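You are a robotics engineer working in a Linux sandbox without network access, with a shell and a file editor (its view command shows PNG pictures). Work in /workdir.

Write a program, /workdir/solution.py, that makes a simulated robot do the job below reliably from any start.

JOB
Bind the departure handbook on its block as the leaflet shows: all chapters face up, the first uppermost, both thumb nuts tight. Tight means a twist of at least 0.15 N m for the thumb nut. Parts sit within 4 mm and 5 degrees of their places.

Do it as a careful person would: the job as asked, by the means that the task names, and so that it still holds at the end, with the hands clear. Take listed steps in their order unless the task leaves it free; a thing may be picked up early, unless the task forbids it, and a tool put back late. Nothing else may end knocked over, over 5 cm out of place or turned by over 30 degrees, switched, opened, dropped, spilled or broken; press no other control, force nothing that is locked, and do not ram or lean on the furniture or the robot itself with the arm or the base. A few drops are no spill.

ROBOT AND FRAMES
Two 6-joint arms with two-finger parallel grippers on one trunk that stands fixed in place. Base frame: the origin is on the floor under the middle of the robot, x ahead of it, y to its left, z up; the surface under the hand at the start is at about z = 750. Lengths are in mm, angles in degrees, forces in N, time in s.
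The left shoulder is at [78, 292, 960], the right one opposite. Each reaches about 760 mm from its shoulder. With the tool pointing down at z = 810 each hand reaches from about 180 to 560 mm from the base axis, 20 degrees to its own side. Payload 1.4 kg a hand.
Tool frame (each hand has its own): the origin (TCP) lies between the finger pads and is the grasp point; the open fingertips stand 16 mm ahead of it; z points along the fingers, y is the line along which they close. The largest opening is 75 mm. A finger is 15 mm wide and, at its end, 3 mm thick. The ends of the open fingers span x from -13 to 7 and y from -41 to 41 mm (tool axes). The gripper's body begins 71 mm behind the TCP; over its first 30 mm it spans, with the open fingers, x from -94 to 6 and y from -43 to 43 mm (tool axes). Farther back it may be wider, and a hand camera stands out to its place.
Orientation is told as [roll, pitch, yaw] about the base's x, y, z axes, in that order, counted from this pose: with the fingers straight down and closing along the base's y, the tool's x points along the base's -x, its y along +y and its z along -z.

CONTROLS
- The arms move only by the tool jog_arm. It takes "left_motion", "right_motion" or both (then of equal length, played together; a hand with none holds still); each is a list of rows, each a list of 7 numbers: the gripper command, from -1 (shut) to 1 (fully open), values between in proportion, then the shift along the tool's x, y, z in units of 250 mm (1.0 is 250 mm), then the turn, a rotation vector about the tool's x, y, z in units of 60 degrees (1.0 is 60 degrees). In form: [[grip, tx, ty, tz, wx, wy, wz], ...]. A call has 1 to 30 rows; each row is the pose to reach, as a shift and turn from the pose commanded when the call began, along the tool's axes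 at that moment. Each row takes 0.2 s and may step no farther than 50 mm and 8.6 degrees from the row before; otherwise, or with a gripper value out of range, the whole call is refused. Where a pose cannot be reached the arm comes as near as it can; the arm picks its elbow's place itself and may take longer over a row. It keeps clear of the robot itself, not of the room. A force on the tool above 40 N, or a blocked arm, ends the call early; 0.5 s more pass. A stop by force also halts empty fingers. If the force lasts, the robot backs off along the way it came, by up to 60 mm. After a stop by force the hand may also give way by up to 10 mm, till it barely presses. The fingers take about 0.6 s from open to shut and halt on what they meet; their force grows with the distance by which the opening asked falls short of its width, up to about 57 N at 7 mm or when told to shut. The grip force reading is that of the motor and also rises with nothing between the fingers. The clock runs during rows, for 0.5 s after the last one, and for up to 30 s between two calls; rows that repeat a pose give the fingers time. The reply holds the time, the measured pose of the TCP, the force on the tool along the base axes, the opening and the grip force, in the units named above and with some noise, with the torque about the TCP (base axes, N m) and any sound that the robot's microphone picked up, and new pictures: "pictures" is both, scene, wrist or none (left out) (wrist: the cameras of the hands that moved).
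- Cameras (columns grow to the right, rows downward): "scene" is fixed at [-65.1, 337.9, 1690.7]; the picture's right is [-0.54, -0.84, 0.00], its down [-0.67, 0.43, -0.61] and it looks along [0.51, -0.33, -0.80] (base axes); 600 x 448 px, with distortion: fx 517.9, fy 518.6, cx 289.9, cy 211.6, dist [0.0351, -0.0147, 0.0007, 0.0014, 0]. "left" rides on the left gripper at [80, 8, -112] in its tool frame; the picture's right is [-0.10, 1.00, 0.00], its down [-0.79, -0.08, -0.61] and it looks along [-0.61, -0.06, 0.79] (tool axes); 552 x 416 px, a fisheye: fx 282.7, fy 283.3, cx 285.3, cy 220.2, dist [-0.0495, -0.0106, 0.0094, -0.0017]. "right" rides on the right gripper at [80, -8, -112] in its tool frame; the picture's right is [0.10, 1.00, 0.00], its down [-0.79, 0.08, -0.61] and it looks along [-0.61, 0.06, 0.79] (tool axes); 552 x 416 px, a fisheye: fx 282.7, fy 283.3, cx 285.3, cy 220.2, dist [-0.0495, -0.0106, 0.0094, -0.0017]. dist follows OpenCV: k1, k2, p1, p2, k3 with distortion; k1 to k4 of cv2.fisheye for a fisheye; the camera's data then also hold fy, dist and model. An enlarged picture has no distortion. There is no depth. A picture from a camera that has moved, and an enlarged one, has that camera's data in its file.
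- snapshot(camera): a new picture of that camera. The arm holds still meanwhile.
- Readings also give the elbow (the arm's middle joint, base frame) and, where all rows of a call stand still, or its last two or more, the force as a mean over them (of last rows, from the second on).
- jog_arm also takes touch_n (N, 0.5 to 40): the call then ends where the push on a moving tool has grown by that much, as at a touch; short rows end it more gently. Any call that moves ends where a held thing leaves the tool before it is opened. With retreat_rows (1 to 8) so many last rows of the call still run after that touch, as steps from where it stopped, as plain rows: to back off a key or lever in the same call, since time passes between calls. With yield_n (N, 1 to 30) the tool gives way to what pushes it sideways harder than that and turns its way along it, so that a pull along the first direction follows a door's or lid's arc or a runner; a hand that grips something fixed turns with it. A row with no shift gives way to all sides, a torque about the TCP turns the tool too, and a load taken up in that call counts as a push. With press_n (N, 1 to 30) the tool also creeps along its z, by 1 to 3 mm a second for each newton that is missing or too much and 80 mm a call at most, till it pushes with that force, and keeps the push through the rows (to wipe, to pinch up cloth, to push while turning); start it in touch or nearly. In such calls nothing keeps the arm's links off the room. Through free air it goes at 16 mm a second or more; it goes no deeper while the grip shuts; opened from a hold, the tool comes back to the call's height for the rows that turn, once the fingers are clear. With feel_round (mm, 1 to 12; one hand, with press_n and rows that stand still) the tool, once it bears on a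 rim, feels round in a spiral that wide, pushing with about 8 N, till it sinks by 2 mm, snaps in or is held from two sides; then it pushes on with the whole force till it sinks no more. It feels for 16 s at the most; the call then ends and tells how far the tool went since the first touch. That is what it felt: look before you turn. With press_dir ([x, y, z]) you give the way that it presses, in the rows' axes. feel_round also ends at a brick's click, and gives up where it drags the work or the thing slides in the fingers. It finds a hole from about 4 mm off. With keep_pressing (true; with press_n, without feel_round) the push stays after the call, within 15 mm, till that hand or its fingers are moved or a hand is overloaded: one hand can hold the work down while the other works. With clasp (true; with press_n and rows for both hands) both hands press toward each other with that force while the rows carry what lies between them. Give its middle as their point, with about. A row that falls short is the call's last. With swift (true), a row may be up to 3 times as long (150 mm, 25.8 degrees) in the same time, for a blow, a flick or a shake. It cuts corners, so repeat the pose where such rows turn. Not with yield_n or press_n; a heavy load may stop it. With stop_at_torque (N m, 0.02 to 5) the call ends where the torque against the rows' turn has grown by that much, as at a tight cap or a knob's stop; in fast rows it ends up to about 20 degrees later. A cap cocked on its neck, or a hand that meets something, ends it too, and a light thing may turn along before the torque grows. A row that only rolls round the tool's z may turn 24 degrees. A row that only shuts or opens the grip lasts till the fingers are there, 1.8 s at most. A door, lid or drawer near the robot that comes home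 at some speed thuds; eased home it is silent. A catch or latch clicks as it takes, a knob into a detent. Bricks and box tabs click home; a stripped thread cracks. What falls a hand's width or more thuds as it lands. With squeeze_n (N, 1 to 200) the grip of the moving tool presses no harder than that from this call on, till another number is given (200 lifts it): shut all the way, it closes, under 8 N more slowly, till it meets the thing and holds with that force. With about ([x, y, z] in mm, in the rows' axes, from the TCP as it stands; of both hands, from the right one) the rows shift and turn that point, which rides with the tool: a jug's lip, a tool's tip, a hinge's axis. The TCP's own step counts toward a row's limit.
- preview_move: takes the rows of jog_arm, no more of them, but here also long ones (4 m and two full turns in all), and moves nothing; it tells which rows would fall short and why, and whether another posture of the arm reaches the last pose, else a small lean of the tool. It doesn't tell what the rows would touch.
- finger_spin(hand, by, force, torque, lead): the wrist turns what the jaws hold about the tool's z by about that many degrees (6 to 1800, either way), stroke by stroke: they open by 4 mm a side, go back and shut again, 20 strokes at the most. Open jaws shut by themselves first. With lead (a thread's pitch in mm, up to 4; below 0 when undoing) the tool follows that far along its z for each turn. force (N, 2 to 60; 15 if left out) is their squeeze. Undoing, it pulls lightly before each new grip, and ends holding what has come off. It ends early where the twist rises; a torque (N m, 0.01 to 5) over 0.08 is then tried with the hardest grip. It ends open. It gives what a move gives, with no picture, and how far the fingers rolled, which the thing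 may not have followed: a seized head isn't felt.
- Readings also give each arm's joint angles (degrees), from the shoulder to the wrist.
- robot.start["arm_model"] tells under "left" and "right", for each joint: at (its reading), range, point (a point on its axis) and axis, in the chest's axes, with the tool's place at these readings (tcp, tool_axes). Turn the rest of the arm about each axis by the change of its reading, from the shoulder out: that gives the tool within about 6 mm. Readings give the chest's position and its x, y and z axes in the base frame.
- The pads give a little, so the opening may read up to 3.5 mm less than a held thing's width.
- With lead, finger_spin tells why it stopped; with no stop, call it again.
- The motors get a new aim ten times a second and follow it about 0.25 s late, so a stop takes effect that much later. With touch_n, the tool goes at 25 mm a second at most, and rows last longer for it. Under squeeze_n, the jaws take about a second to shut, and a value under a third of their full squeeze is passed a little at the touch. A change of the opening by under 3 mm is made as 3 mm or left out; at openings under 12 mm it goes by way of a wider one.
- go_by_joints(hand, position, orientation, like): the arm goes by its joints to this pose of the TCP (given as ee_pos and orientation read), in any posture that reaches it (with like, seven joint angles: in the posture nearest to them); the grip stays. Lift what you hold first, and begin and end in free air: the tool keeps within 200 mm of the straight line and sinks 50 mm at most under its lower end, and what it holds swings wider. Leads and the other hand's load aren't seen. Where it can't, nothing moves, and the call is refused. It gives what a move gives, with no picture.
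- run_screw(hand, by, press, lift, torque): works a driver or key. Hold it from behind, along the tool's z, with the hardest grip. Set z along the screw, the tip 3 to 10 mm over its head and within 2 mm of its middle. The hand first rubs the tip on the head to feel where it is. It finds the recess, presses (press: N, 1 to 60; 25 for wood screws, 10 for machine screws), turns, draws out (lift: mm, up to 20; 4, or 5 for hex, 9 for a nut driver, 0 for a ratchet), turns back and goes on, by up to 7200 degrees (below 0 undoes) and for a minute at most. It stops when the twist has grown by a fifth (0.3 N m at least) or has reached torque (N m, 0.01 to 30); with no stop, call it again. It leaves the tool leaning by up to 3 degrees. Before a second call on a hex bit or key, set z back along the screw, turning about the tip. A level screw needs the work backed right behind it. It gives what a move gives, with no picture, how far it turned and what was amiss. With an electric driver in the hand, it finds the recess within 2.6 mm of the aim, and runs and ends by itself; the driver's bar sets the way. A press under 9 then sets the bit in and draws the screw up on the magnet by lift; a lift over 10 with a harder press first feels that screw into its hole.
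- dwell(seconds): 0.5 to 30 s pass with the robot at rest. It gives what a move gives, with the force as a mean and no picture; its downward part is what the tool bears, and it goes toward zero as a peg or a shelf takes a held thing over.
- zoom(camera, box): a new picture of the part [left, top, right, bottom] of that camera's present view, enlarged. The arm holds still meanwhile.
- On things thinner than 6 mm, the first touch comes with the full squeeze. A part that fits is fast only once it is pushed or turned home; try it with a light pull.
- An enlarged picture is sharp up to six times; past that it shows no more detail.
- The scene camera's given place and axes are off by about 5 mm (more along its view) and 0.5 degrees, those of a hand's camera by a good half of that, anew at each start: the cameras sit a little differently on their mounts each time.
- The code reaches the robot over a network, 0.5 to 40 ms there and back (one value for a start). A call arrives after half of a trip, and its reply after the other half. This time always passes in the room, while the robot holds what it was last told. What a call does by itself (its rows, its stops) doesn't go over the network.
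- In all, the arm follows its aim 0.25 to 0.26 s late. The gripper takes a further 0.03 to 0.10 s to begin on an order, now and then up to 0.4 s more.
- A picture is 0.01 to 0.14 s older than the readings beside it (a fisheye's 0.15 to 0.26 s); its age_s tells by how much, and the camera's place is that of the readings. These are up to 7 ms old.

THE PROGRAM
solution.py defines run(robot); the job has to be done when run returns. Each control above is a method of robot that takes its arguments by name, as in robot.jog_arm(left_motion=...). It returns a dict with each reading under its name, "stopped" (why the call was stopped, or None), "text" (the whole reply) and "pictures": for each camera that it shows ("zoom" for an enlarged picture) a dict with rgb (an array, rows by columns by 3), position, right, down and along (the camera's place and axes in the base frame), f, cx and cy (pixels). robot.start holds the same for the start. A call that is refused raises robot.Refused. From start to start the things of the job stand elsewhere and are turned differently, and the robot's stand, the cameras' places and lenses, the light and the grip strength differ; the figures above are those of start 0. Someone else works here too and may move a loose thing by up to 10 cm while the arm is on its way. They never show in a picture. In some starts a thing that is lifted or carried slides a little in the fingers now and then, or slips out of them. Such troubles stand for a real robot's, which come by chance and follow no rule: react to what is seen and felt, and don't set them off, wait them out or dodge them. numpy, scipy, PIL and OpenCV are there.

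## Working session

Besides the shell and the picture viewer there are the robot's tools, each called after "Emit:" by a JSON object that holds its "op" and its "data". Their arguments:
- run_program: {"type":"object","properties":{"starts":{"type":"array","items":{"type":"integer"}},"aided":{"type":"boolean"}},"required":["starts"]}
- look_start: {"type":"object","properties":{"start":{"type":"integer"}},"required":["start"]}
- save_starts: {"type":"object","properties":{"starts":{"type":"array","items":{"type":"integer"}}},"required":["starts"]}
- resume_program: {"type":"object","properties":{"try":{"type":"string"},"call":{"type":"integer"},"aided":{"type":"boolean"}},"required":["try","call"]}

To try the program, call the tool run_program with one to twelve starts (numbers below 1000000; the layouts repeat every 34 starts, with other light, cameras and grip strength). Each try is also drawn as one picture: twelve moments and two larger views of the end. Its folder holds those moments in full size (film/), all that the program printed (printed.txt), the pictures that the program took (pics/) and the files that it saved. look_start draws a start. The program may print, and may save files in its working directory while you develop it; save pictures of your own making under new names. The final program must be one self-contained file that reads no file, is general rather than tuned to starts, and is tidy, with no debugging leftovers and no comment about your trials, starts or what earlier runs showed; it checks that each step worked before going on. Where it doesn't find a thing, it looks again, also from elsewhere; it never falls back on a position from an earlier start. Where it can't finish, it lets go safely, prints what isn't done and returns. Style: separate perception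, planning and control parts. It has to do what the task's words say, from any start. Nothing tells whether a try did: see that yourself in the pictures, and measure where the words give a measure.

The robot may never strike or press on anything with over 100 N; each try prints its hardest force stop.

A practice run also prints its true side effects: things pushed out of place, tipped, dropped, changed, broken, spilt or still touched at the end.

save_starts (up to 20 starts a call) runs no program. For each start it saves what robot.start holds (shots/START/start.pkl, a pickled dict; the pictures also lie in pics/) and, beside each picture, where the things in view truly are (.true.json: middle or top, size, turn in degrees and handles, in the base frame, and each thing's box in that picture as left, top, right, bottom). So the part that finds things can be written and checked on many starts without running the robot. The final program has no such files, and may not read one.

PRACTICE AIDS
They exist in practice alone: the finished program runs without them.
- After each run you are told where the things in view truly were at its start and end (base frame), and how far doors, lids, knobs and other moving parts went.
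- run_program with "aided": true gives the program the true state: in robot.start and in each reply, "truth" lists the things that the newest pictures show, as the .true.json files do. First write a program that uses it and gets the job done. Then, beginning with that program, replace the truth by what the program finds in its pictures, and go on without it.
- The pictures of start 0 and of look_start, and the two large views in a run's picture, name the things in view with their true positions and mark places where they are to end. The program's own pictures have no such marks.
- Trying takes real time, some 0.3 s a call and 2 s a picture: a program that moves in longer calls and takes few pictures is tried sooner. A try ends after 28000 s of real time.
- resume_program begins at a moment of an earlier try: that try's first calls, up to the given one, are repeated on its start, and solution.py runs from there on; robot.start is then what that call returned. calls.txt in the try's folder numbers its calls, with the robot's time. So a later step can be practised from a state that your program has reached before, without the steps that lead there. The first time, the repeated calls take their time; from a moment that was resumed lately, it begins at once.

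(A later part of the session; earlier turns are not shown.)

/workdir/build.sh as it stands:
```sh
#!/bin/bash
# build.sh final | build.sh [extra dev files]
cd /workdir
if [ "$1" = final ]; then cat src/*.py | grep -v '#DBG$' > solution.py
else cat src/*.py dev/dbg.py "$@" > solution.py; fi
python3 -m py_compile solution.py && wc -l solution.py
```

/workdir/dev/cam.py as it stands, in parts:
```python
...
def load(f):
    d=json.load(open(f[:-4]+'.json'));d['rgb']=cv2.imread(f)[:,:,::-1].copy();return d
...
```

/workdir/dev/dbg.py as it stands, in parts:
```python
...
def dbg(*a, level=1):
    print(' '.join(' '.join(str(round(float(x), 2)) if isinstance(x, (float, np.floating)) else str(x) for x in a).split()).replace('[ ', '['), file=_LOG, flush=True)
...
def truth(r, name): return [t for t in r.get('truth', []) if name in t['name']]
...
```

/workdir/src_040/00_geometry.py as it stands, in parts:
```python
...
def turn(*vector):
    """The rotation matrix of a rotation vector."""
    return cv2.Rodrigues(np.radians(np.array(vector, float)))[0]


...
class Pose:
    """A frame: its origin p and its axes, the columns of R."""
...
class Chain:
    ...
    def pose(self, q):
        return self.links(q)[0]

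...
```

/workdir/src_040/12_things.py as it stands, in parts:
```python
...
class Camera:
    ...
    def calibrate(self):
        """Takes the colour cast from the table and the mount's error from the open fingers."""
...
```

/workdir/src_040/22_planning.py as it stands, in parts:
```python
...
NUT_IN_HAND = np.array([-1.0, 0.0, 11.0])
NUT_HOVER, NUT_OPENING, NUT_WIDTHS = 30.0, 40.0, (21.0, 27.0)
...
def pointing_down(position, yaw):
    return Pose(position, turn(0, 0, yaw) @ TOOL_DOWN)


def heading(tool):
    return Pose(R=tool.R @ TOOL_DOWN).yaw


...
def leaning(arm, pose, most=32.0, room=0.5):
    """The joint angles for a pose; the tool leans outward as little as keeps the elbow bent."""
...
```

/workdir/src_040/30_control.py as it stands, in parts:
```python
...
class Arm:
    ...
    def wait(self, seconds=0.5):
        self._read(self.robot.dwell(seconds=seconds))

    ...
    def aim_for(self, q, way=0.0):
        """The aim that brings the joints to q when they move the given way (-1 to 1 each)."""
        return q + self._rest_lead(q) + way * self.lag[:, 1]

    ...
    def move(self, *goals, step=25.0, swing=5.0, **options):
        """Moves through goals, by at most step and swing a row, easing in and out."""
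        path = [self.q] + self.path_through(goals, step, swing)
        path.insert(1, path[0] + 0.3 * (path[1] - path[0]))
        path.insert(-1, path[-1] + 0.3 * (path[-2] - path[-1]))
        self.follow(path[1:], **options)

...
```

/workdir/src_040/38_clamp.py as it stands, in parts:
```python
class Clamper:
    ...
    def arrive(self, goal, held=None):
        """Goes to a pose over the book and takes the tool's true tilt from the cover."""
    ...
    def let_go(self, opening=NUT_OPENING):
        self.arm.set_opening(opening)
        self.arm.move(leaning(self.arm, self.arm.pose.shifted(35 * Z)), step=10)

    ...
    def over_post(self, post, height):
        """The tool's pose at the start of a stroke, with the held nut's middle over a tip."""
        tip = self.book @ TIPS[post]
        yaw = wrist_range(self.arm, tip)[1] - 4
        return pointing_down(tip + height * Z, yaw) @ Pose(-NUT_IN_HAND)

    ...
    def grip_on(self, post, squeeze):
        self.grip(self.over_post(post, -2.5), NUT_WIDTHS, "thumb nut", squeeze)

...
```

View /workdir/runs/040_start123/film.png

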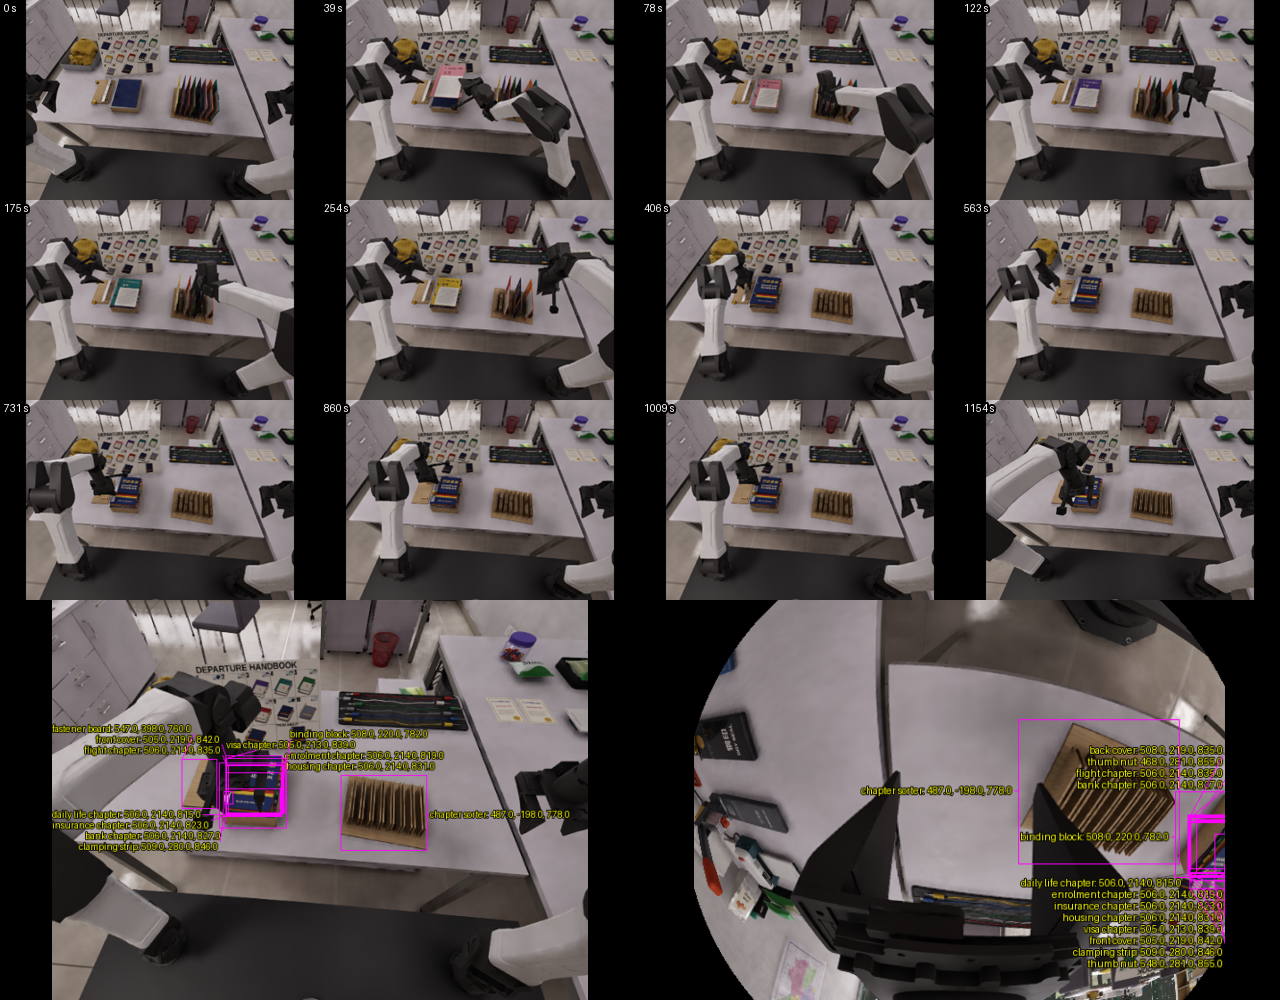

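```bash
cd /workdir && for s in 62 67 86 134; do echo "## $s"; awk '/near thumb nut/{f=1} f&&/^(tighten|=====|stroke [0-9]+ True|seated)/' runs/040_start$s/log.txt | cut -c1-170; done; grep -l "^tighten.*centre\|^tighten.*\[(" runs/*/log.txt
```

```text
## 62
===== screw on the near thumb nut 420.5 729
stroke 2052 True 23.8 [-2.85 3.66 8.99] 0.63 [-0.05 0.05 -0.03] 1188 []
tighten 0.28 0.09 85.28 23.4 [0. 1.4 -1.1 0.7 -0.3 -2.8] []
seated [-0.4 0.6 -0.8] [0.1 -0.2 -0. ] 0.96
===== screw on the far thumb nut 608.4 1223
stroke 2081 True 23.8 [-3.59 5.31 10.03] 1.09 [-0.12 -0.02 0.03] 1629 []
tighten 0.18 0.09 87.22 23.4 [-0.1 1.5 -1.1 0.5 -0.2 -3.1] []
tighten 0.3 0.09 65.07 23.4 [0.4 1.7 -1.4 0.6 -0.1 -3.3] []
seated [0. 1. 0.] [-0.1 -0.1 0. ] 0.91
===== try both thumb nuts again 827.3 1678
tighten 0.15 0.09 84.8 23.8 [-0.1 1.6 -0.9 0.6 -0.1 -2.4] []
tighten 0.19 0.09 62.74 23.4 [0.5 1.5 -0.9 0.4 0. -2.5] []
tighten 0.24 0.09 41.91 23.4 [0.6 1.5 -0.8 0.4 0.3 -2.9] []
tighten 0.28 0.09 21.15 23.0 [0.6 1.4 -0.7 0.1 -0. -2.9] []
tighten 0.06 0.09 86.21 23.8 [-0.1 1.3 -1. 0.4 0.4 -1.9] []
tighten 0.14 0.09 63.91 23.8 [0.2 1.6 -1.4 0.6 0. -2. ] []
tighten 0.15 0.09 42.47 23.8 [0.4 1.6 -1.4 0.4 0.1 -2.2] []
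tighten 0.19 0.09 21.82 23.8 [0.5 1.6 -1.5 0.3 0.1 -2.6] []
tighten 0.27 0.09 0.89 23.8 [0.6 1.5 -1.5 -0.3 -0.1 -2.6] []
tighten 0.32 0.09 -19.57 23.8 [0.7 -1. 0.5 -0.9 -0.1 -3. ] []
## 67
===== screw on the near thumb nut 435.2 795
stroke 2049 True 23.6 [-0.03 3.09 8.57] 1.05 [-0.09 -0.06 0.02] 1321 []
tighten 0.18 0.07 87.74 23.2 [-0. 1.6 -1.1 1.1 -0.2 -1.8] []
tighten 0.2 0.07 65.53 23.2 [0.7 1.8 -1.5 1.6 -0.1 -2. ] []
tighten 0.25 0.07 44.29 23.2 [0.7 1.9 -1.6 1.9 -0.1 -2.5] []
tighten 0.28 0.07 22.85 23.4 [0.7 1.9 -1.6 2.2 -0.2 -2.2] []
seated [-0.1 0.4 -1. ] [0.3 -0. -0. ] 0.99
===== screw on the far thumb nut 676.5 1405
stroke 2251 True 24.1 [0.2 -0.84 8.19] 0.37 [0.11 -0.02 -0.05] 1875 []
tighten 0.18 0.07 89.04 23.7 [-0. 2.1 -1.6 1.4 0.1 -2.5] []
tighten 0.26 0.07 66.84 23.7 [0.3 2. -1.5 1. -0.7 -2.9] []
tighten 0.18 0.07 44.43 23.8 [0.6 -0.5 -0.1 -1.3 -0.4 -2.4] []
tighten 0.22 0.07 22.7 23.1 [0.7 0.9 -0.3 -1.4 0. -2.1] []
tighten 0.35 0.07 2.44 23.2 [1. -1.7 0.8 -1.3 0.5 -3. ] []
seated [0.4 0.5 -0.7] [0.5 -0. 0. ] 0.96
===== try both thumb nuts again 965.0 1964
tighten 0.01 0.07 87.11 23.6 [0. 1.8 -1.2 1.3 0.1 -1.3] []
seated [-0.2 0.1 -0.7] [0.2 0.2 0. ] 0.97
stroke 54 True 23.6 [-1.13 1.8 8.06] 1.24 [-0.09 -0.19 0.01] 2020 []
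tighten 0.19 0.07 87.72 23.7 [-0.2 1.6 -1.1 1. -0.7 -1.8] []
tighten 0.19 0.07 65.34 23.2 [0.6 1.4 -1. 0.8 -0.3 -1.9] []
tighten 0.34 0.07 44.58 23.8 [0.8 1.6 -1.2 1. -0.1 -2.8] []
tighten 0.22 0.07 88.75 23.1 [-0.1 1.6 -1.3 1.1 -0.2 -2.1] []
tighten 0.26 0.07 66.91 23.2 [0.3 1.3 -0.8 0.3 -0.4 -2.9] []
## 86
===== screw on the near thumb nut 453.9 768
stroke 2081 True 23.8 [-4.02 0.57 10.53] 0.33 [0.01 -0.01 -0.05] 1300 []
tighten 0.18 0.07 88.23 23.8 [-0. 1.7 -1.1 0.9 0.5 -2.2] []
tighten 0.25 0.07 66.54 23.8 [0.5 1.9 -1.5 1.1 0.8 -2.9] []
tighten 0.28 0.07 44.66 23.8 [0.6 1.6 -0.9 0.7 1.4 -2.7] []
seated [-0.5 0.3 -0.7] [0.1 -0.4 0. ] 0.94
===== screw on the far thumb nut 695.1 1374
stroke 1849 True 23.8 [-0.29 -1.56 8.48] 9.6 [-0.16 -0.01 -0.05] 1841 []
tighten 0.0 0.07 88.05 23.4 [-0.3 2.5 -2.3 1.5 -0.3 -1.3] []
stroke 2138 True 23.8 [-3.38 -1.27 10.68] 6.85 [-0.1 -0.1 0.03] 1940 []
tighten 0.17 0.06 89.13 23.8 [-0.2 1.5 -0.5 0.2 0.2 -2.2] []
tighten 0.21 0.06 66.69 23.8 [0.2 -0.2 -0.2 -1.3 -0.1 -2.5] []
tighten 0.31 0.06 44.79 23.4 [0.6 1.2 -1.1 -1.1 0. -2.6] []
seated [-0. 0.5 -0.6] [0.5 -0.1 0. ] 0.96
===== try both thumb nuts again 1038.1 2028
tighten 0.11 0.06 88.22 23.0 [-0.1 1.8 -1.1 0.9 0.2 -2.2] []
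tighten 0.14 0.06 65.92 23.0 [0.3 1.7 -0.9 0.6 0.1 -2.4] []
tighten 0.24 0.06 44.58 23.0 [0.4 1.9 -1.1 0.7 0.4 -2.7] []
tighten 0.35 0.06 24.01 23.0 [0.4 1.9 -0.9 0.5 0.2 -3.3] []
tighten 0.15 0.06 88.86 23.0 [-0. 1.6 -0.9 0.5 0. -2. ] []
tighten 0.15 0.06 66.35 23.4 [0.3 1.6 -0.7 -1.3 -0.2 -2.2] []
tighten 0.13 0.06 44.32 23.4 [0.3 -0. 0.2 -1.5 0.1 -2.1] []
tighten 0.29 0.06 23.41 23.4 [0.3 -0.3 1.1 -1.4 -0. -2.7] []
## 134
===== screw on the near thumb nut 485.7 871
stroke 2048 True 23.8 [-0.38 3.89 13.08] 0.71 [-0.11 -0.03 -0.02] 1367 []
tighten 0.16 0.09 87.16 23.4 [-0.1 1.6 -1.1 0.9 -0.3 -2.4] []
tighten 0.26 0.09 65.03 23.1 [0.7 1.5 -0.7 0.6 -0.2 -2.6] []
tighten 0.24 0.09 43.49 23.1 [0.9 1.4 -0.4 0.4 -0.3 -2.5] []
seated [-0.4 0.7 -0.6] [0.3 -0.2 0. ] 0.97
===== screw on the far thumb nut 714.9 1443
stroke 2236 True 23.8 [-0.03 -1.71 8.29] 1.09 [0.03 -0.15 0.01] 1874 []
tighten 0.14 0.09 87.6 23.4 [-0.1 1.5 -0.7 0.4 -0.1 -1.8] []
tighten 0.2 0.09 66.03 23.4 [0.5 1.4 -0.4 -0.2 0.2 -2.6] []
tighten 0.26 0.09 44.61 23.4 [0.7 2.2 -1.5 0.6 0.1 -3. ] []
tighten 0.36 0.09 23.36 23.4 [0.9 1.9 -1. 0.3 -0.4 -3. ] []
seated [0.2 0.6 -0.5] [0.6 -0.1 0. ] 0.98
===== try both thumb nuts again 975.9 1946
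tighten 0.08 0.09 86.54 23.4 [-0.1 1.3 -0.6 0.4 -0.1 -1.7] []
tighten 0.09 0.09 64.32 23.1 [0.6 1.3 -0.5 0.2 -0.3 -1.8] []
tighten 0.17 0.09 43.02 23.1 [0.7 1.6 -0.6 0.4 0.2 -2. ] []
tighten 0.24 0.09 22.16 23.1 [0.8 1.4 -0.2 0.2 -0.3 -2.1] []
tighten 0.47 0.09 2.86 23.4 [0.9 1.5 0.3 -0.4 -0.3 -3.5] []
tighten 0.22 0.09 87.99 23.4 [0.1 1.3 -0.5 0.3 0.4 -2. ] []
tighten 0.29 0.09 66.44 23.8 [0.5 1.5 -0.8 0.5 0.4 -2.9] []
runs/028_start33/log.txt
```

```bash
cd /workdir && cat dev/resume.py; tail -5 runs/040_start62/calls.txt | cut -c1-200; cat runs/040_start62/printed.txt | tail -5
```

```text
# define N (start), and HOOK; makes robot.start complete in a resume
def PRE(robot):
    s=pickle.load(open(f'/workdir/shots/{N}/start.pkl','rb'))
    st=dict(s);st.update(robot.dwell(seconds=0.5));st['pictures']={}
    for h in ('left','right'):
        p=dict(s['pictures'][h]);T=tool_pose(st,h)@tool_pose(s,h).inv
        p['position']=T@p['position']
        for k in ('right','down','along'):p[k]=T.R@p[k]
        st['pictures'][h]=p
    robot.start=st
497 890.4 s dwell
498 891.8 s jog_arm
499 893.9 s jog_arm
500 895.6 s jog_arm
501 898.6 s jog_arm
The handbook is bound.
```

```bash
cd /workdir && grep -E "^(tighten|=====|stroke [0-9]|seated)" runs/028_start33/log.txt | cut -c1-240; ls shots/0/ shots/0/pics | head; python3 - <<'EOF'
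import json,glob
f=sorted(glob.glob('/workdir/shots/3/pics/*scene*.true.json'))[0]
d=json.load(open(f))
for t in (d if isinstance(d,list) else d.get('things',d)):
    if 'nut' in str(t) or 'back' in str(t): print(t)
EOF
```

```text
===== screw on the near thumb nut 598.8 4
seated [-0.6 -1.1 1.8] [1.5 0.2 -0. ] 0.86
stroke 218 False 23.9 [6.13 -0.88 9.41] 1.83 [-0.04 0.14 0.12] 56 [([468.0, 181.0, 856.0], 116.0, 0)]
stroke 341 True 23.7 [-0.38 1.35 9.24] 1.07 [-0.11 -0.01 -0.01] 106 [([467.0, 180.0, 855.0], -14.0, 0)]
tighten 0.33 0.08 88.65 23.0 [-0.1 1.5 -1.1 0.8 -0.4 -2.8] [([468.0, 180.0, 855.0], -27.0)]
seated [-0.1 -0.9 1.6] [1.6 0. 0. ] 0.88
===== screw on the far thumb nut 647.9 153
stroke 52 True 24.4 [3.43 3.75 13.18] 1.73 [-0.02 -0.15 0.01] 309 [([548.0, 180.0, 860.0], 7.0, 0), ([468.0, 180.0, 855.0], -27.0, 0)]
tighten 0.01 0.07 87.97 23.9 [-0.1 1.7 -1.1 0.5 0.1 -1.4] [([549.0, 181.0, 860.0], -12.0), ([469.0, 181.0, 855.0], -27.0)]
stroke 108 False 23.7 [4.69 5.77 8.35] 2.01 [-0.05 -0.29 0.07] 391 [([549.0, 181.0, 860.0], -64.0, 0), ([469.0, 181.0, 855.0], -27.0, 0)]
stroke 165 False 23.7 [2.24 4.24 8.22] 2.01 [-0.01 0.15 0.07] 425 [([549.0, 181.0, 860.0], -115.0, 0), ([469.0, 181.0, 855.0], -27.0, 0)]
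stroke 221 False 24.2 [2.96 3.57 10.87] 2.04 [0.07 0.27 0.11] 454 [([549.0, 181.0, 859.0], -164.0, 0), ([469.0, 181.0, 855.0], -27.0, 0)]
stroke 441 False 23.7 [5.57 1.62 9.36] 1.44 [0.05 0.3 0.09] 499 [([548.0, 181.0, 859.0], -20.0, 0), ([468.0, 181.0, 855.0], -27.0, 0)]
stroke 662 False 23.7 [3.57 -0.79 9.62] 0.93 [-0.02 0.06 0.09] 553 [([547.0, 181.0, 859.0], 126.0, 0), ([467.0, 181.0, 855.0], -27.0, 0)]
stroke 815 True 23.9 [7.85 10.28 10. ] 4.26 [-0.06 0.3 0.01] 610 [([548.0, 180.0, 858.0], -32.0, 0), ([468.0, 180.0, 855.0], -27.0, 0)]
tighten 0.03 0.07 87.62 23.7 [-0. 1.8 -1.4 1.3 -0.1 -0.9] [([548.0, 180.0, 858.0], -49.0), ([468.0, 181.0, 855.0], -27.0)]
stroke 1036 False 23.9 [6.05 2.05 13.47] 1.74 [-0.08 0.04 0.05] 709 [([548.0, 180.0, 858.0], 83.0, 0), ([468.0, 181.0, 855.0], -27.0, 0)]
stroke 1256 False 23.7 [5.41 2.69 9.68] 1.09 [-0.05 0.11 0.04] 748 [([548.0, 180.0, 857.0], -143.0, 0), ([468.0, 181.0, 855.0], -27.0, 0)]
stroke 1476 False 24.6 [7.22 3.08 9.92] 1.73 [-0.06 -0.13 0.06] 807 [([548.0, 180.0, 857.0], 16.0, 0), ([468.0, 180.0, 855.0], -27.0, 0)]
stroke 1696 False 23.7 [6.14 1.21 10.72] 1.1 [-0.12 -0.09 0.05] 867 [([548.0, 181.0, 856.0], 161.0, 0), ([468.0, 181.0, 855.0], -27.0, 0)]
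stroke 1916 False 23.7 [6.12 0.7 12.37] 1.66 [-0.04 -0.16 0.09] 917 [([547.0, 181.0, 856.0], -54.0, 0), ([467.0, 181.0, 855.0], -27.0, 0)]
stroke 2136 False 24.4 [6.08 1.09 11. ] 1.44 [0.05 0.09 0.21] 974 [([548.0, 180.0, 855.0], 97.0, 0), ([468.0, 180.0, 855.0], -27.0, 0)]
stroke 2181 True 24.4 [-0. 0.33 4.78] 0.83 [0.08 -0.32 0.02] 1052 [([547.0, 181.0, 855.0], 93.0, 0), ([467.0, 181.0, 855.0], -27.0, 0)]
tighten 0.21 0.07 88.7 23.7 [0.1 1.9 -1.5 1.2 0.3 -2.2] [([548.0, 181.0, 855.0], 75.0), ([468.0, 181.0, 855.0], -27.0)]
tighten 0.2 0.07 66.53 23.7 [1. 1.2 0.3 0.7 -0.1 -2.5] [([548.0, 181.0, 855.0], 53.0), ([468.0, 181.0, 855.0], -27.0)]
tighten 0.3 0.07 44.59 23.7 [1.2 1.5 -0.1 -0.3 -0.9 -2.5] [([548.0, 181.0, 855.0], 30.0), ([468.0, 181.0, 855.0], -27.0)]
seated [0.4 -0.9 1.7] [2.1 0.5 -0. ] 0.91
===== try both thumb nuts again 979.1 1145
tighten 0.25 0.07 88.02 23.7 [-0.1 1.6 -1.1 1. -0.9 -2.3] [([548.0, 181.0, 855.0], 30.0), ([468.0, 181.0, 855.0], -44.0)]
tighten 0.3 0.07 66.23 23.7 [0.6 1.6 -1.3 1. -0.4 -2.9] [([548.0, 181.0, 855.0], 30.0), ([468.0, 181.0, 855.0], -65.0)]
tighten 0.24 0.07 88.47 23.2 [0. 1. -0.3 0.5 -0.6 -2. ] [([548.0, 181.0, 855.0], 13.0), ([468.0, 181.0, 855.0], -65.0)]
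tighten 0.27 0.07 66.55 23.2 [0.9 0.9 0. 0.9 -0.1 -2.6] [([548.0, 181.0, 855.0], -9.0), ([468.0, 181.0, 855.0], -65.0)]
shots/0/:
pics
start.pkl

shots/0/pics:
000_left.json
000_left.png
000_left.true.json
000_right.json
000_right.png
{'name': 'thumb nut', 'centre': [352.0, 379.0, 757.0], 'size': [25.0, 25.0, 14.0], 'yaw': -149.0, 'tilt': 0, 'foot_top_z': [750.0, 764.0], 'box': [148, 346, 161, 358]}
{'name': 'thumb nut', 'centre': [497.0, 376.0, 757.0], 'size': [25.0, 25.0, 14.0], 'yaw': -158.0, 'tilt': 0, 'foot_top_z': [750.0, 764.0], 'box': [112, 295, 124, 307]}
{'name': 'back cover', 'centre': [408.0, 119.0, 835.0], 'size': [148.0, 210.0, 50.0], 'yaw': -90.0, 'tilt': 0, 'foot_top_z': [810.0, 859.0], 'box': [175, 199, 284, 310]}
```

```bash
cd /workdir && ls dev shots | head -120 | tr '\n' ' '; grep -l "def HOOK" dev/*.py; grep -E "^(posts|arrive cover)" runs/040_start62/log.txt | tail -12; grep calibrate runs/040_start62/log.txt; cat dev/flip.py | head -50
```

```text
dev: base.py cam.py dbg.py drop.py drop2.py e1.py e10.py e11.py e12.py e13.py e14.py e15.py e16.py e2.py e3.py e4.py e5.py e6.py e7.py e8.py e9.py ed.py fake.py flip.py flipsum.sh kin.py layouts.py lib.py mont.py plot.py quick.py reach.py resume.py show.py striptest.py sum.sh t1.py t10.py t11.py t12.py t13.py t14.py t15.py t16.py t17.py t18.py t19.py t2.py t20.py t21.py t22.py t23.py t24.py t25.py t26.py t27.py t28.py t29.py t3.py t30.py t31.py t32.py t33.py t34.py t35.py t36.py t37.py t38.py t39.py t4.py t40.py t41.py t42.py t43.py t44.py t5.py t6.py t7.py t8.py t9.py tile.py  shots: 0 1 10 11 12 13 14 15 16 17 18 19 2 20 21 22 23 24 25 26 27 28 29 3 30 31 32 33 4 5 6 7 8 9 dev/dbg.py
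dev/drop.py
dev/drop2.py
dev/e13.py
dev/e14.py
dev/e15.py
dev/e16.py
dev/flip.py
dev/striptest.py
arrive cover [405.9 118.2 842.2] [-0.4 0.4 -0.6] 0.79
arrive cover [406.3 118.6 841.9] [-0. 0. -0.6] 0.78
arrive cover [407.8 118. 842.5] [-0.1 -0.3 -0.5] 0.78
arrive cover [407.4 118.1 842.2] [-0. -0. -0.5] 0.72
arrive cover [407.1 117.8 841.7] [-0. -0.4 -0.6] 0.77
arrive cover [406.7 117.8 841.9] [-0. 0. -0.7] 0.77
arrive cover [407.4 119.9 841.8] [-0.1 0.2 -0.7] 0.75
arrive cover [407.5 119.7 841.6] [0. -0. -0.7] 0.75
arrive cover [406.8 118.2 841.5] [0. 0.4 -1.1] 0.85
arrive cover [407.1 118.3 841.7] [-0. 0. -1.1] 0.71
arrive cover [408.3 120.3 840.7] [0. -0.5 -0.6] 0.74
arrive cover [407.5 120.1 841.1] [-0. 0.1 -0.6] 0.73
calibrate right [0.96 1.03 1.03] [-1.1 -1. -0.1] [-0.2 0.1 0.2] 0.91
calibrate left [0.97 1.01 0.98] [2.2 2.2 -0.5] [0.1 0.2 -0.3] 0.94
# turns a nut onto its side and over (by pretending it is the other way up), then rights it
def HOOK(robot, S, C, steps):
    global shows_bore
    arm=C.arm;real=shows_bore
    S.watch_book();C.cover=S.book@place_of(FRONT)
    def nuts(): return [(t['centre'],t['tilt']) for t in truth(robot.snapshot(camera='left'),'nut')]
    try:
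        C.take_strip();C.travel((C.book@Pose([0,0,8])@C.strip_grasp));C.let_go()
    except Trouble as t: dbg('TROUBLE',t);C.recover()
    last=[None]
    def once():
        try:
            view=C.search(lambda v:v,'x')
            sp=spot_nuts(view.behind(book_boxes(C.book)),Pose([*(view.pose.p[:2]+(50,0)),TABLE+11]),(170,200))
            s=sp[0] if last[0] is None else min(sp,key=lambda s:np.linalg.norm(s.p-last[0]))
            nut,sup=find_nut(C.eye.close_up(s.p,40),s,4.0);note(S=nut);dbg('loose',nut.p,angle_between(nut.axis,Z),BORE[-1:],sup)
            h=C.take_nut(nut);C.set_nut_down(h);last[0]=arm.pose.p-45*Z
        except Trouble as t: dbg('TROUBLE',t);C.recover()
        n=nuts();dbg('RESULT',n);return max([t for c,t in n]+[0])
    for target in (170,80):
        shows_bore=lambda *a: not real(*a)
        dbg('=== spoil')
        for k in range(5):
            if once()>target:break
        shows_bore=real
        dbg('=== right')
        for k in range(5):
            if once()<50:break
    return []
```

Emit:
{"op": "save_starts", "data": {"starts": [62]}}

```text
shots/62: start.pkl, pics/000_scene.true.json, pics/000_right.true.json, pics/000_left.true.json
```

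```bash
cd /workdir && cat > dev/tw.py <<'EOF'
N=62
def setup(robot,C):
    C.eye.calibrate()
    t=truth(robot.snapshot(camera='scene'),'front cover')[0]
    C.cover=Pose(t['centre'],turn(0,0,t['yaw']+90));C.arm.opening=NUT_OPENING
def nuts(r): return [t['yaw'] for t in sorted(truth(r,'nut'),key=lambda t:t['centre'][0])]
def probe(C,post,step,n,grip=True,stop=9):
    arm=C.arm
    C.arrive(C.over_post(post,32))
    if grip: C.grip_on(post,200)
    P=arm.pose@(NUT_IN_HAND*X);y0=heading(arm.pose)
    arm.wait();dbg('PROBE',post,grip,'m',arm.moment,'f',arm.force,nuts(arm.reply))
    for k in range(1,n+1):
        q=leaning(arm,pointing_down(P,y0-k*step)@Pose(-NUT_IN_HAND*X),10,room=3)
        arm.move(q,learn=False);m0=arm.moment[2];arm.wait()
        dbg('  T',k*step,'mz',m0,arm.moment[2],'lag6',(arm.aim-arm.aim_for(arm.q))[5],'m',arm.moment[:2],'f',arm.force,'lag',(arm.aim-arm.aim_for(arm.q))[:5].round(1),nuts(arm.reply))
        if arm.moment[2]>stop:break
    C.let_go()
EOF
cat > dev/e17.py <<'EOF'
def HOOK(robot,S,C,steps):
    setup(robot,C)
    probe(C,0,10,12,False)
    for post in (0,1,0,1): probe(C,post,5,3)
    probe(C,0,10,8)
    for post in (0,1,0): probe(C,post,5,3)
    probe(C,1,10,8)
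    for post in (1,0,1): probe(C,post,5,3)
    return []
EOF
./build.sh dev/resume.py dev/tw.py dev/e17.py
```

```text
2129 solution.py
```

Emit:
{"op": "resume_program", "data": {"try": "040_start62", "call": 501, "aided": true}}

```text
start 62: the program ran to its end; ended at 1250 s after 240 calls; force stops 0; side effects: none; picture: runs/042_start62/film.png
truly, at the start (base frame, mm): daily life chapter middle [401.0, -339.0, 835.0], turned 135.0 degrees; enrolment chapter middle [395.0, -219.0, 835.0], turned 124.0 degrees; insurance chapter middle [404.0, -399.0, 835.0], turned 109.0 degrees; bank chapter middle [398.0, -279.0, 835.0], turned 93.0 degrees; housing chapter middle [393.0, -189.0, 835.0], turned 76.0 degrees; flight chapter middle [402.0, -369.0, 835.0], turned 62.0 degrees; visa chapter middle [396.0, -249.0, 835.0], turned 51.0 degrees; front cover middle [399.0, -309.0, 830.0], turned 93.0 degrees; clamping strip middle [389.0, 293.0, 772.0], turned -100.0 degrees; thumb nut middle [493.0, 323.0, 765.0], turned 100.0 degrees; thumb nut middle [349.0, 349.0, 765.0], turned -168.0 degrees; back cover middle [408.0, 119.0, 835.0], turned -90.0 degrees; binding block middle [408.0, 120.0, 782.0], turned -90.0 degrees; chapter sorter middle [399.0, -294.0, 778.0], turned -87.0 degrees; fastener board middle [394.0, 318.0, 760.0], turned -100.0 degrees
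truly, at the end (base frame, mm): daily life chapter middle [406.0, 114.0, 815.0], turned -91.0 degrees; enrolment chapter middle [406.0, 114.0, 819.0], turned -91.0 degrees; insurance chapter middle [406.0, 114.0, 823.0], turned -91.0 degrees; bank chapter middle [406.0, 114.0, 827.0], turned -91.0 degrees; housing chapter middle [406.0, 113.0, 831.0], turned -91.0 degrees; flight chapter middle [406.0, 114.0, 835.0], turned -91.0 degrees; visa chapter middle [406.0, 114.0, 839.0], turned -91.0 degrees; front cover middle [406.0, 119.0, 842.0], turned -91.0 degrees; clamping strip middle [409.0, 181.0, 846.0], turned -91.0 degrees; thumb nut middle [448.0, 180.0, 855.0], turned -56.0 degrees; thumb nut middle [368.0, 181.0, 855.0], turned 120.0 degrees; back cover middle [408.0, 119.0, 835.0], turned -90.0 degrees; binding block middle [408.0, 120.0, 782.0], turned -90.0 degrees; chapter sorter middle [399.0, -294.0, 778.0], turned -87.0 degrees; fastener board middle [394.0, 318.0, 760.0], turned -100.0 degrees
The handbook is bound.
```

```bash
cd /workdir && grep -E "^(PROBE|T |REPLY)" runs/042_start62/log.txt
```

```text
PROBE 0 False m [0.06 0.14 -0.12] f [0. -0.4 4.4] [166.0, 1.0]
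T 10 mz 0.08 0.07 lag6 -0.96 m [0.08 -0.15] f [-8.2 0.9 -1.3] lag [-0.5 1.6 -1.5 1. -0.9] [166.0, 1.0]
T 20 mz 0.08 0.1 lag6 -0.73 m [0. -0.14] f [-8.5 1.1 -2.1] lag [-0.2 1.4 -1.1 0.8 -0.3] [166.0, 1.0]
T 30 mz 0.07 0.09 lag6 -0.87 m [0.07 -0.11] f [-9.1 1.8 -2. ] lag [0.1 1.5 -1.4 1.1 -0.6] [166.0, 1.0]
T 40 mz 0.11 0.12 lag6 -1.03 m [0.03 -0.11] f [-7.7 2.5 -2.3] lag [0.5 1.2 -1.2 0.9 -0.3] [166.0, 1.0]
T 50 mz 0.11 0.09 lag6 -0.94 m [0.02 -0.05] f [-7.4 2. -1.2] lag [0.3 1.3 -0.9 0.4 -0.4] [166.0, 1.0]
T 60 mz 0.12 0.09 lag6 -1.1 m [-0.02 -0.06] f [-9.1 3.2 -1.2] lag [0.4 1.4 -1.2 0.8 -0.4] [166.0, 1.0]
T 70 mz 0.1 0.03 lag6 -0.88 m [0.05 -0.1 ] f [-8.7 3.3 -1.7] lag [0.4 1.3 -1. 0.5 -0.4] [166.0, 1.0]
T 80 mz 0.1 0.08 lag6 -0.96 m [0.02 -0.07] f [-6.1 3.5 -1.5] lag [0.3 1.5 -1.3 0.7 -0.3] [166.0, 1.0]
T 90 mz 0.07 0.09 lag6 -0.53 m [0.03 -0.04] f [-7.1 3.7 -1.7] lag [0.5 1.5 -1.2 0.4 -0.3] [166.0, 1.0]
T 100 mz 0.09 0.12 lag6 -0.77 m [0.04 -0.03] f [-8.7 2.8 -1.3] lag [0.5 1.4 -1. 0.3 -0.4] [166.0, 1.0]
T 110 mz 0.08 0.07 lag6 -1.0 m [0.05 -0.05] f [-8.8 3.6 -1.7] lag [0.4 1. -0.9 0.1 -0.4] [166.0, 1.0]
T 120 mz 0.07 0.08 lag6 -0.89 m [0.05 0. ] f [-1.6 0.4 -0.2] lag [0.4 0.5 -0.2 0.1 -0.5] [166.0, 1.0]
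PROBE 0 True m [0.02 -0.12 0.01] f [-0.3 -0.2 -0.1] [166.0, 1.0]
T 5 mz 0.2 0.18 lag6 -1.45 m [-0.1 -0.17] f [-9. 2.1 -0.2] lag [-0.3 1.5 -1.1 0.9 -0.4] [162.0, 1.0]
T 10 mz 0.18 0.14 lag6 -1.27 m [0.03 -0.03] f [-7.4 0.3 0.4] lag [-0.3 1.5 -1. 0.5 -0.6] [157.0, 1.0]
T 15 mz 0.19 0.15 lag6 -1.78 m [0. 0.] f [-7.9 1.3 0.2] lag [-0.2 1.6 -1.1 0.5 -0.5] [152.0, 1.0]
PROBE 1 True m [0. -0.09 -0.02] f [-1.7 0.5 1. ] [152.0, 1.0]
T 5 mz 0.46 0.35 lag6 -2.78 m [0.06 -0.07] f [-10.9 0.4 0.1] lag [-0.3 1.6 -1.1 0.8 -0.6] [152.0, -2.0]
T 10 mz 0.39 0.34 lag6 -2.77 m [-0.05 0. ] f [-11.1 1.2 -0.9] lag [-0.1 1.2 -0.5 0.2 0.1] [152.0, -6.0]
T 15 mz 0.39 0.33 lag6 -3.03 m [-0.03 0.3 ] f [-8.9 1.7 -0.3] lag [-0.1 1.5 -1. -1.2 0. ] [152.0, -10.0]
PROBE 0 True m [-0.03 0.08 -0.01] f [0.2 0.3 -0.3] [152.0, -11.0]
T 5 mz 0.21 0.15 lag6 -1.86 m [0. 0.35] f [-6.8 0.5 -0.6] lag [-0.1 1.6 -0.9 -0.9 -0.3] [149.0, -11.0]
T 10 mz 0.22 0.16 lag6 -2.14 m [0. 0.16] f [-7.4 0.9 0.3] lag [-0.1 1.7 -1. 0.7 -0.4] [144.0, -10.0]
T 15 mz 0.17 0.14 lag6 -1.9 m [0.14 0.19] f [-6.4 0.7 0.2] lag [-0.2 1.8 -1.2 0.2 -0.6] [139.0, -10.0]
PROBE 1 True m [0.02 -0.16 0.07] f [-2.1 -0.9 -0.2] [139.0, -10.0]
T 5 mz 0.4 0.32 lag6 -2.62 m [0.09 0.23] f [-7.6 -0.2 -0.7] lag [-0.2 1.6 -1.2 0.9 -0.1] [139.0, -14.0]
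T 10 mz 0.41 0.36 lag6 -2.52 m [-0.03 0.01] f [-10.4 1.8 0.5] lag [-0.2 1.5 -1.1 0.8 -0.1] [139.0, -19.0]
T 15 mz 0.36 0.36 lag6 -2.5 m [-0.04 -0.01] f [-10.4 2.3 0. ] lag [-0.1 1.4 -0.8 0.5 0. ] [139.0, -23.0]
PROBE 0 True m [-0.05 -0.08 0.01] f [0.5 0.1 0.7] [139.0, -23.0]
T 10 mz 0.21 0.16 lag6 -1.27 m [-0.17 -0.21] f [-8.4 1.7 -0.3] lag [-0.2 1.3 -0.9 0.5 -0.1] [130.0, -23.0]
T 20 mz 0.21 0.18 lag6 -1.91 m [0.2 0.2] f [-8.3 1.1 1.1] lag [-0.1 1.4 -1. -0. -0.6] [120.0, -23.0]
T 30 mz 0.46 0.44 lag6 -3.05 m [0.03 0.1 ] f [-7. 1. 0.2] lag [0.4 1.1 -0.7 -0.2 -0.2] [120.0, -23.0]
T 40 mz 0.31 0.32 lag6 -2.55 m [0.04 0.17] f [-5.7 3.1 0.1] lag [0.6 1.6 -1.2 -0.7 -0.1] [120.0, -23.0]
T 50 mz 0.67 0.65 lag6 -4.4 m [0.04 0. ] f [-8.4 2.7 -0.3] lag [0.9 1.4 -1. 0.4 -0.3] [120.0, -23.0]
T 60 mz 0.54 0.53 lag6 -3.83 m [0.07 0.08] f [-8.4 2.1 0.2] lag [0.8 1.4 -0.9 -0.5 -0.2] [120.0, -23.0]
T 70 mz 0.27 0.32 lag6 -2.1 m [0.09 0.12] f [-5.6 3.2 1. ] lag [0.6 1.5 -1.1 0.1 -0.2] [120.0, -23.0]
T 80 mz 0.49 0.51 lag6 -3.37 m [0.04 0.01] f [-8.8 3.6 0.1] lag [0.8 1.6 -1.2 0.8 -0.1] [120.0, -23.0]
PROBE 0 True m [-0.02 -0.01 -0.03] f [0.3 -0.3 -0.3] [120.0, -23.0]
T 5 mz 0.48 0.49 lag6 -3.2 m [0.07 0.12] f [-8.8 0.3 0. ] lag [-0.1 1.5 -1.4 -0.1 0.1] [120.0, -23.0]
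T 10 mz 0.54 0.54 lag6 -3.12 m [-0.03 -0.12] f [-8.5 0.7 -0.2] lag [-0. 1.4 -1.1 0.1 0.2] [120.0, -23.0]
T 15 mz 0.48 0.46 lag6 -3.2 m [0.03 0.14] f [-8.2 0.7 -0.4] lag [-0. 1.5 -1.3 -0.7 0. ] [120.0, -23.0]
PROBE 1 True m [-0.05 0. -0.01] f [1.7 0.3 0.1] [120.0, -23.0]
T 5 mz 0.33 0.28 lag6 -2.23 m [-0.09 0.01] f [-10.9 2.4 -0.9] lag [-0.1 1.4 -1. 0.7 0. ] [120.0, -24.0]
T 10 mz 0.34 0.29 lag6 -2.35 m [-0.05 0.05] f [-10.5 1.9 0.5] lag [-0.1 1.4 -0.8 0.1 -0.3] [120.0, -25.0]
T 15 mz 0.37 0.32 lag6 -2.65 m [0. 0.03] f [-10.2 1.4 0.7] lag [-0.2 1.6 -1.2 -0.4 -1. ] [120.0, -28.0]
PROBE 0 True m [-0.01 0.08 0.05] f [0.7 1. 0.4] [120.0, -28.0]
T 5 mz 0.52 0.5 lag6 -3.42 m [0.07 -0.12] f [-8.9 -1. -0.5] lag [-0.3 1.4 -1.2 0.3 -0.8] [120.0, -28.0]
T 10 mz 0.54 0.52 lag6 -3.31 m [0.01 0.02] f [-8.7 0.1 0.2] lag [0. 1.4 -1.1 -0.7 -0.2] [120.0, -28.0]
T 15 mz 0.55 0.51 lag6 -3.18 m [-0.05 0.09] f [-7.6 1.1 0.3] lag [-0. 1.4 -1.1 -0.3 -0.3] [120.0, -28.0]
PROBE 1 True m [-0.02 -0.05 -0.02] f [-1. 0.6 -1.1] [120.0, -28.0]
T 10 mz 0.38 0.3 lag6 -2.43 m [0.06 0.05] f [-10.1 1.6 0.1] lag [0.1 1.3 -1.1 0.7 0.2] [120.0, -28.0]
T 20 mz 0.39 0.36 lag6 -2.94 m [0.05 0.13] f [-9.7 0.9 -0.7] lag [0.3 1.3 -1. 0.5 0.1] [120.0, -32.0]
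T 30 mz 0.44 0.41 lag6 -3.07 m [0.12 0.1 ] f [-10.9 0.6 -0.4] lag [0.5 1.2 -0.8 0.4 -0. ] [120.0, -40.0]
T 40 mz 0.44 0.41 lag6 -3.55 m [0.14 0.24] f [-9.3 2.3 0.2] lag [0.6 1.5 -1.2 0.7 -0.1] [120.0, -49.0]
T 50 mz 0.66 0.64 lag6 -4.73 m [0.08 0.09] f [-10.5 2.3 0.4] lag [0.7 1.5 -1.3 0.7 -0.1] [120.0, -56.0]
T 60 mz 0.55 0.52 lag6 -3.73 m [0.03 -0.07] f [-11.8 2.4 0.2] lag [0.8 1.4 -0.9 0.7 -0.1] [120.0, -56.0]
T 70 mz 0.28 0.33 lag6 -2.15 m [0.02 -0.03] f [-11.7 3.4 0.3] lag [0.6 1.3 -0.9 0.8 -0.1] [120.0, -56.0]
T 80 mz 0.49 0.48 lag6 -3.24 m [0.04 0.07] f [-4.7 1.7 -0.1] lag [0.7 1.4 -1.1 1. -0.1] [120.0, -56.0]
PROBE 1 True m [0.01 -0.09 0.04] f [-3.7 0. -0.1] [120.0, -56.0]
T 5 mz 0.47 0.47 lag6 -3.95 m [0.04 0.17] f [-8.2 0.6 0.6] lag [-0.2 1.8 -1.5 0.7 -0.2] [120.0, -56.0]
T 10 mz 0.53 0.52 lag6 -3.55 m [0. -0.13] f [-11. 0.1 -0.4] lag [0.1 1.5 -1. 0.4 0.1] [120.0, -56.0]
T 15 mz 0.52 0.48 lag6 -3.05 m [-0.06 -0.14] f [-11.9 1.2 0.3] lag [0. 1.6 -1.2 -0.3 0. ] [120.0, -56.0]
PROBE 0 True m [0. -0.04 0. ] f [-0.8 -0.3 0. ] [120.0, -56.0]
T 5 mz 0.5 0.48 lag6 -3.63 m [0.02 0.05] f [-7.9 0.1 0.2] lag [-0.2 1.9 -1.5 0.9 -0.2] [120.0, -56.0]
T 10 mz 0.56 0.51 lag6 -3.6 m [-0.03 -0.06] f [-7.4 0.5 0.7] lag [-0. 1.7 -1.2 0.5 0. ] [120.0, -56.0]
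T 15 mz 0.52 0.48 lag6 -3.56 m [-0.07 -0.04] f [-8.8 1.9 -0.3] lag [0. 1.9 -1.3 -0.3 -0. ] [120.0, -56.0]
PROBE 1 True m [0. -0.05 0.05] f [-1.3 -0.7 0.2] [120.0, -56.0]
T 5 mz 0.53 0.48 lag6 -3.5 m [0. 0.09] f [-9.8 0.6 0.1] lag [-0.1 1.5 -1.2 0.7 0.3] [120.0, -56.0]
T 10 mz 0.55 0.53 lag6 -3.49 m [-0.08 -0.07] f [-11.1 1.8 0.3] lag [-0. 1.6 -1.4 0.4 0.1] [120.0, -56.0]
T 15 mz 0.51 0.51 lag6 -3.25 m [-0.04 -0.14] f [-10.8 0.8 1.6] lag [0.1 1.3 -0.7 0.1 -0.1] [120.0, -56.0]
```

```bash
cd /workdir
cat >> dev/tw.py <<'EOF'
class Tw:
    def __init__(s,C,post,sq=200):
        s.C=C;s.arm=arm=C.arm;C.arrive(C.over_post(post,32));C.grip_on(post,sq)
        s.P=arm.pose@(NUT_IN_HAND*X);s.y0=heading(arm.pose);s.a=0;dbg('PROBE',post,nuts(arm.reply),arm.reply['left_gripper_force'])
    def go(s,step,n=1,stop=9):
        arm=s.arm
        for k in range(n):
            s.a+=step
            arm.move(leaning(arm,pointing_down(s.P,s.y0-s.a)@Pose(-NUT_IN_HAND*X),10,room=1),learn=False);m0=arm.moment[2];arm.wait()
            dbg('  T',s.a,'mz',m0,arm.moment[2],'lag6',(arm.aim-arm.aim_for(arm.q))[5],'w',arm.width,nuts(arm.reply))
            if arm.moment[2]>stop:break
EOF
cat > dev/e17.py <<'EOF'
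def HOOK(robot,S,C,steps):
    setup(robot,C)
    t=Tw(C,0);t.go(20,2);t.go(1,16,0.27);dbg('PROBE undo');t.go(-1,10);C.let_go()
    t=Tw(C,0);t.go(1,16,0.42);C.let_go()
    t=Tw(C,0);dbg('PROBE undo');t.go(-1,6);C.let_go()
    t=Tw(C,0);t.go(3,16);dbg('PROBE undo');t.go(-3,14);dbg('PROBE redo');t.go(10,6);C.let_go()
    t=Tw(C,1);t.go(12,4);t.go(3,12);dbg('PROBE undo');t.go(-3,16);C.let_go()
    return []
EOF
./build.sh dev/resume.py dev/tw.py dev/e17.py
```

```text
2139 solution.py
```

Emit:
{"op": "resume_program", "data": {"try": "040_start62", "call": 501, "aided": true}}

```text
start 62: the program ran to its end; ended at 1240 s after 252 calls; force stops 0; side effects: none; picture: runs/043_start62/film.png
truly, at the start (base frame, mm): daily life chapter middle [401.0, -339.0, 835.0], turned 135.0 degrees; enrolment chapter middle [395.0, -219.0, 835.0], turned 124.0 degrees; insurance chapter middle [404.0, -399.0, 835.0], turned 109.0 degrees; bank chapter middle [398.0, -279.0, 835.0], turned 93.0 degrees; housing chapter middle [393.0, -189.0, 835.0], turned 76.0 degrees; flight chapter middle [402.0, -369.0, 835.0], turned 62.0 degrees; visa chapter middle [396.0, -249.0, 835.0], turned 51.0 degrees; front cover middle [399.0, -309.0, 830.0], turned 93.0 degrees; clamping strip middle [389.0, 293.0, 772.0], turned -100.0 degrees; thumb nut middle [493.0, 323.0, 765.0], turned 100.0 degrees; thumb nut middle [349.0, 349.0, 765.0], turned -168.0 degrees; back cover middle [408.0, 119.0, 835.0], turned -90.0 degrees; binding block middle [408.0, 120.0, 782.0], turned -90.0 degrees; chapter sorter middle [399.0, -294.0, 778.0], turned -87.0 degrees; fastener board middle [394.0, 318.0, 760.0], turned -100.0 degrees
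truly, at the end (base frame, mm): daily life chapter middle [407.0, 113.0, 815.0], turned -91.0 degrees; enrolment chapter middle [406.0, 113.0, 819.0], turned -91.0 degrees; insurance chapter middle [406.0, 113.0, 823.0], turned -91.0 degrees; bank chapter middle [407.0, 113.0, 827.0], turned -91.0 degrees; housing chapter middle [406.0, 113.0, 831.0], turned -91.0 degrees; flight chapter middle [407.0, 113.0, 835.0], turned -91.0 degrees; visa chapter middle [407.0, 113.0, 839.0], turned -91.0 degrees; front cover middle [407.0, 118.0, 842.0], turned -91.0 degrees; clamping strip middle [408.0, 180.0, 846.0], turned -90.0 degrees; thumb nut middle [448.0, 180.0, 855.0], turned -20.0 degrees; thumb nut middle [368.0, 180.0, 855.0], turned 121.0 degrees; back cover middle [408.0, 118.0, 835.0], turned -90.0 degrees; binding block middle [408.0, 120.0, 782.0], turned -90.0 degrees; chapter sorter middle [399.0, -294.0, 778.0], turned -87.0 degrees; fastener board middle [394.0, 318.0, 760.0], turned -100.0 degrees
The handbook is bound.
```

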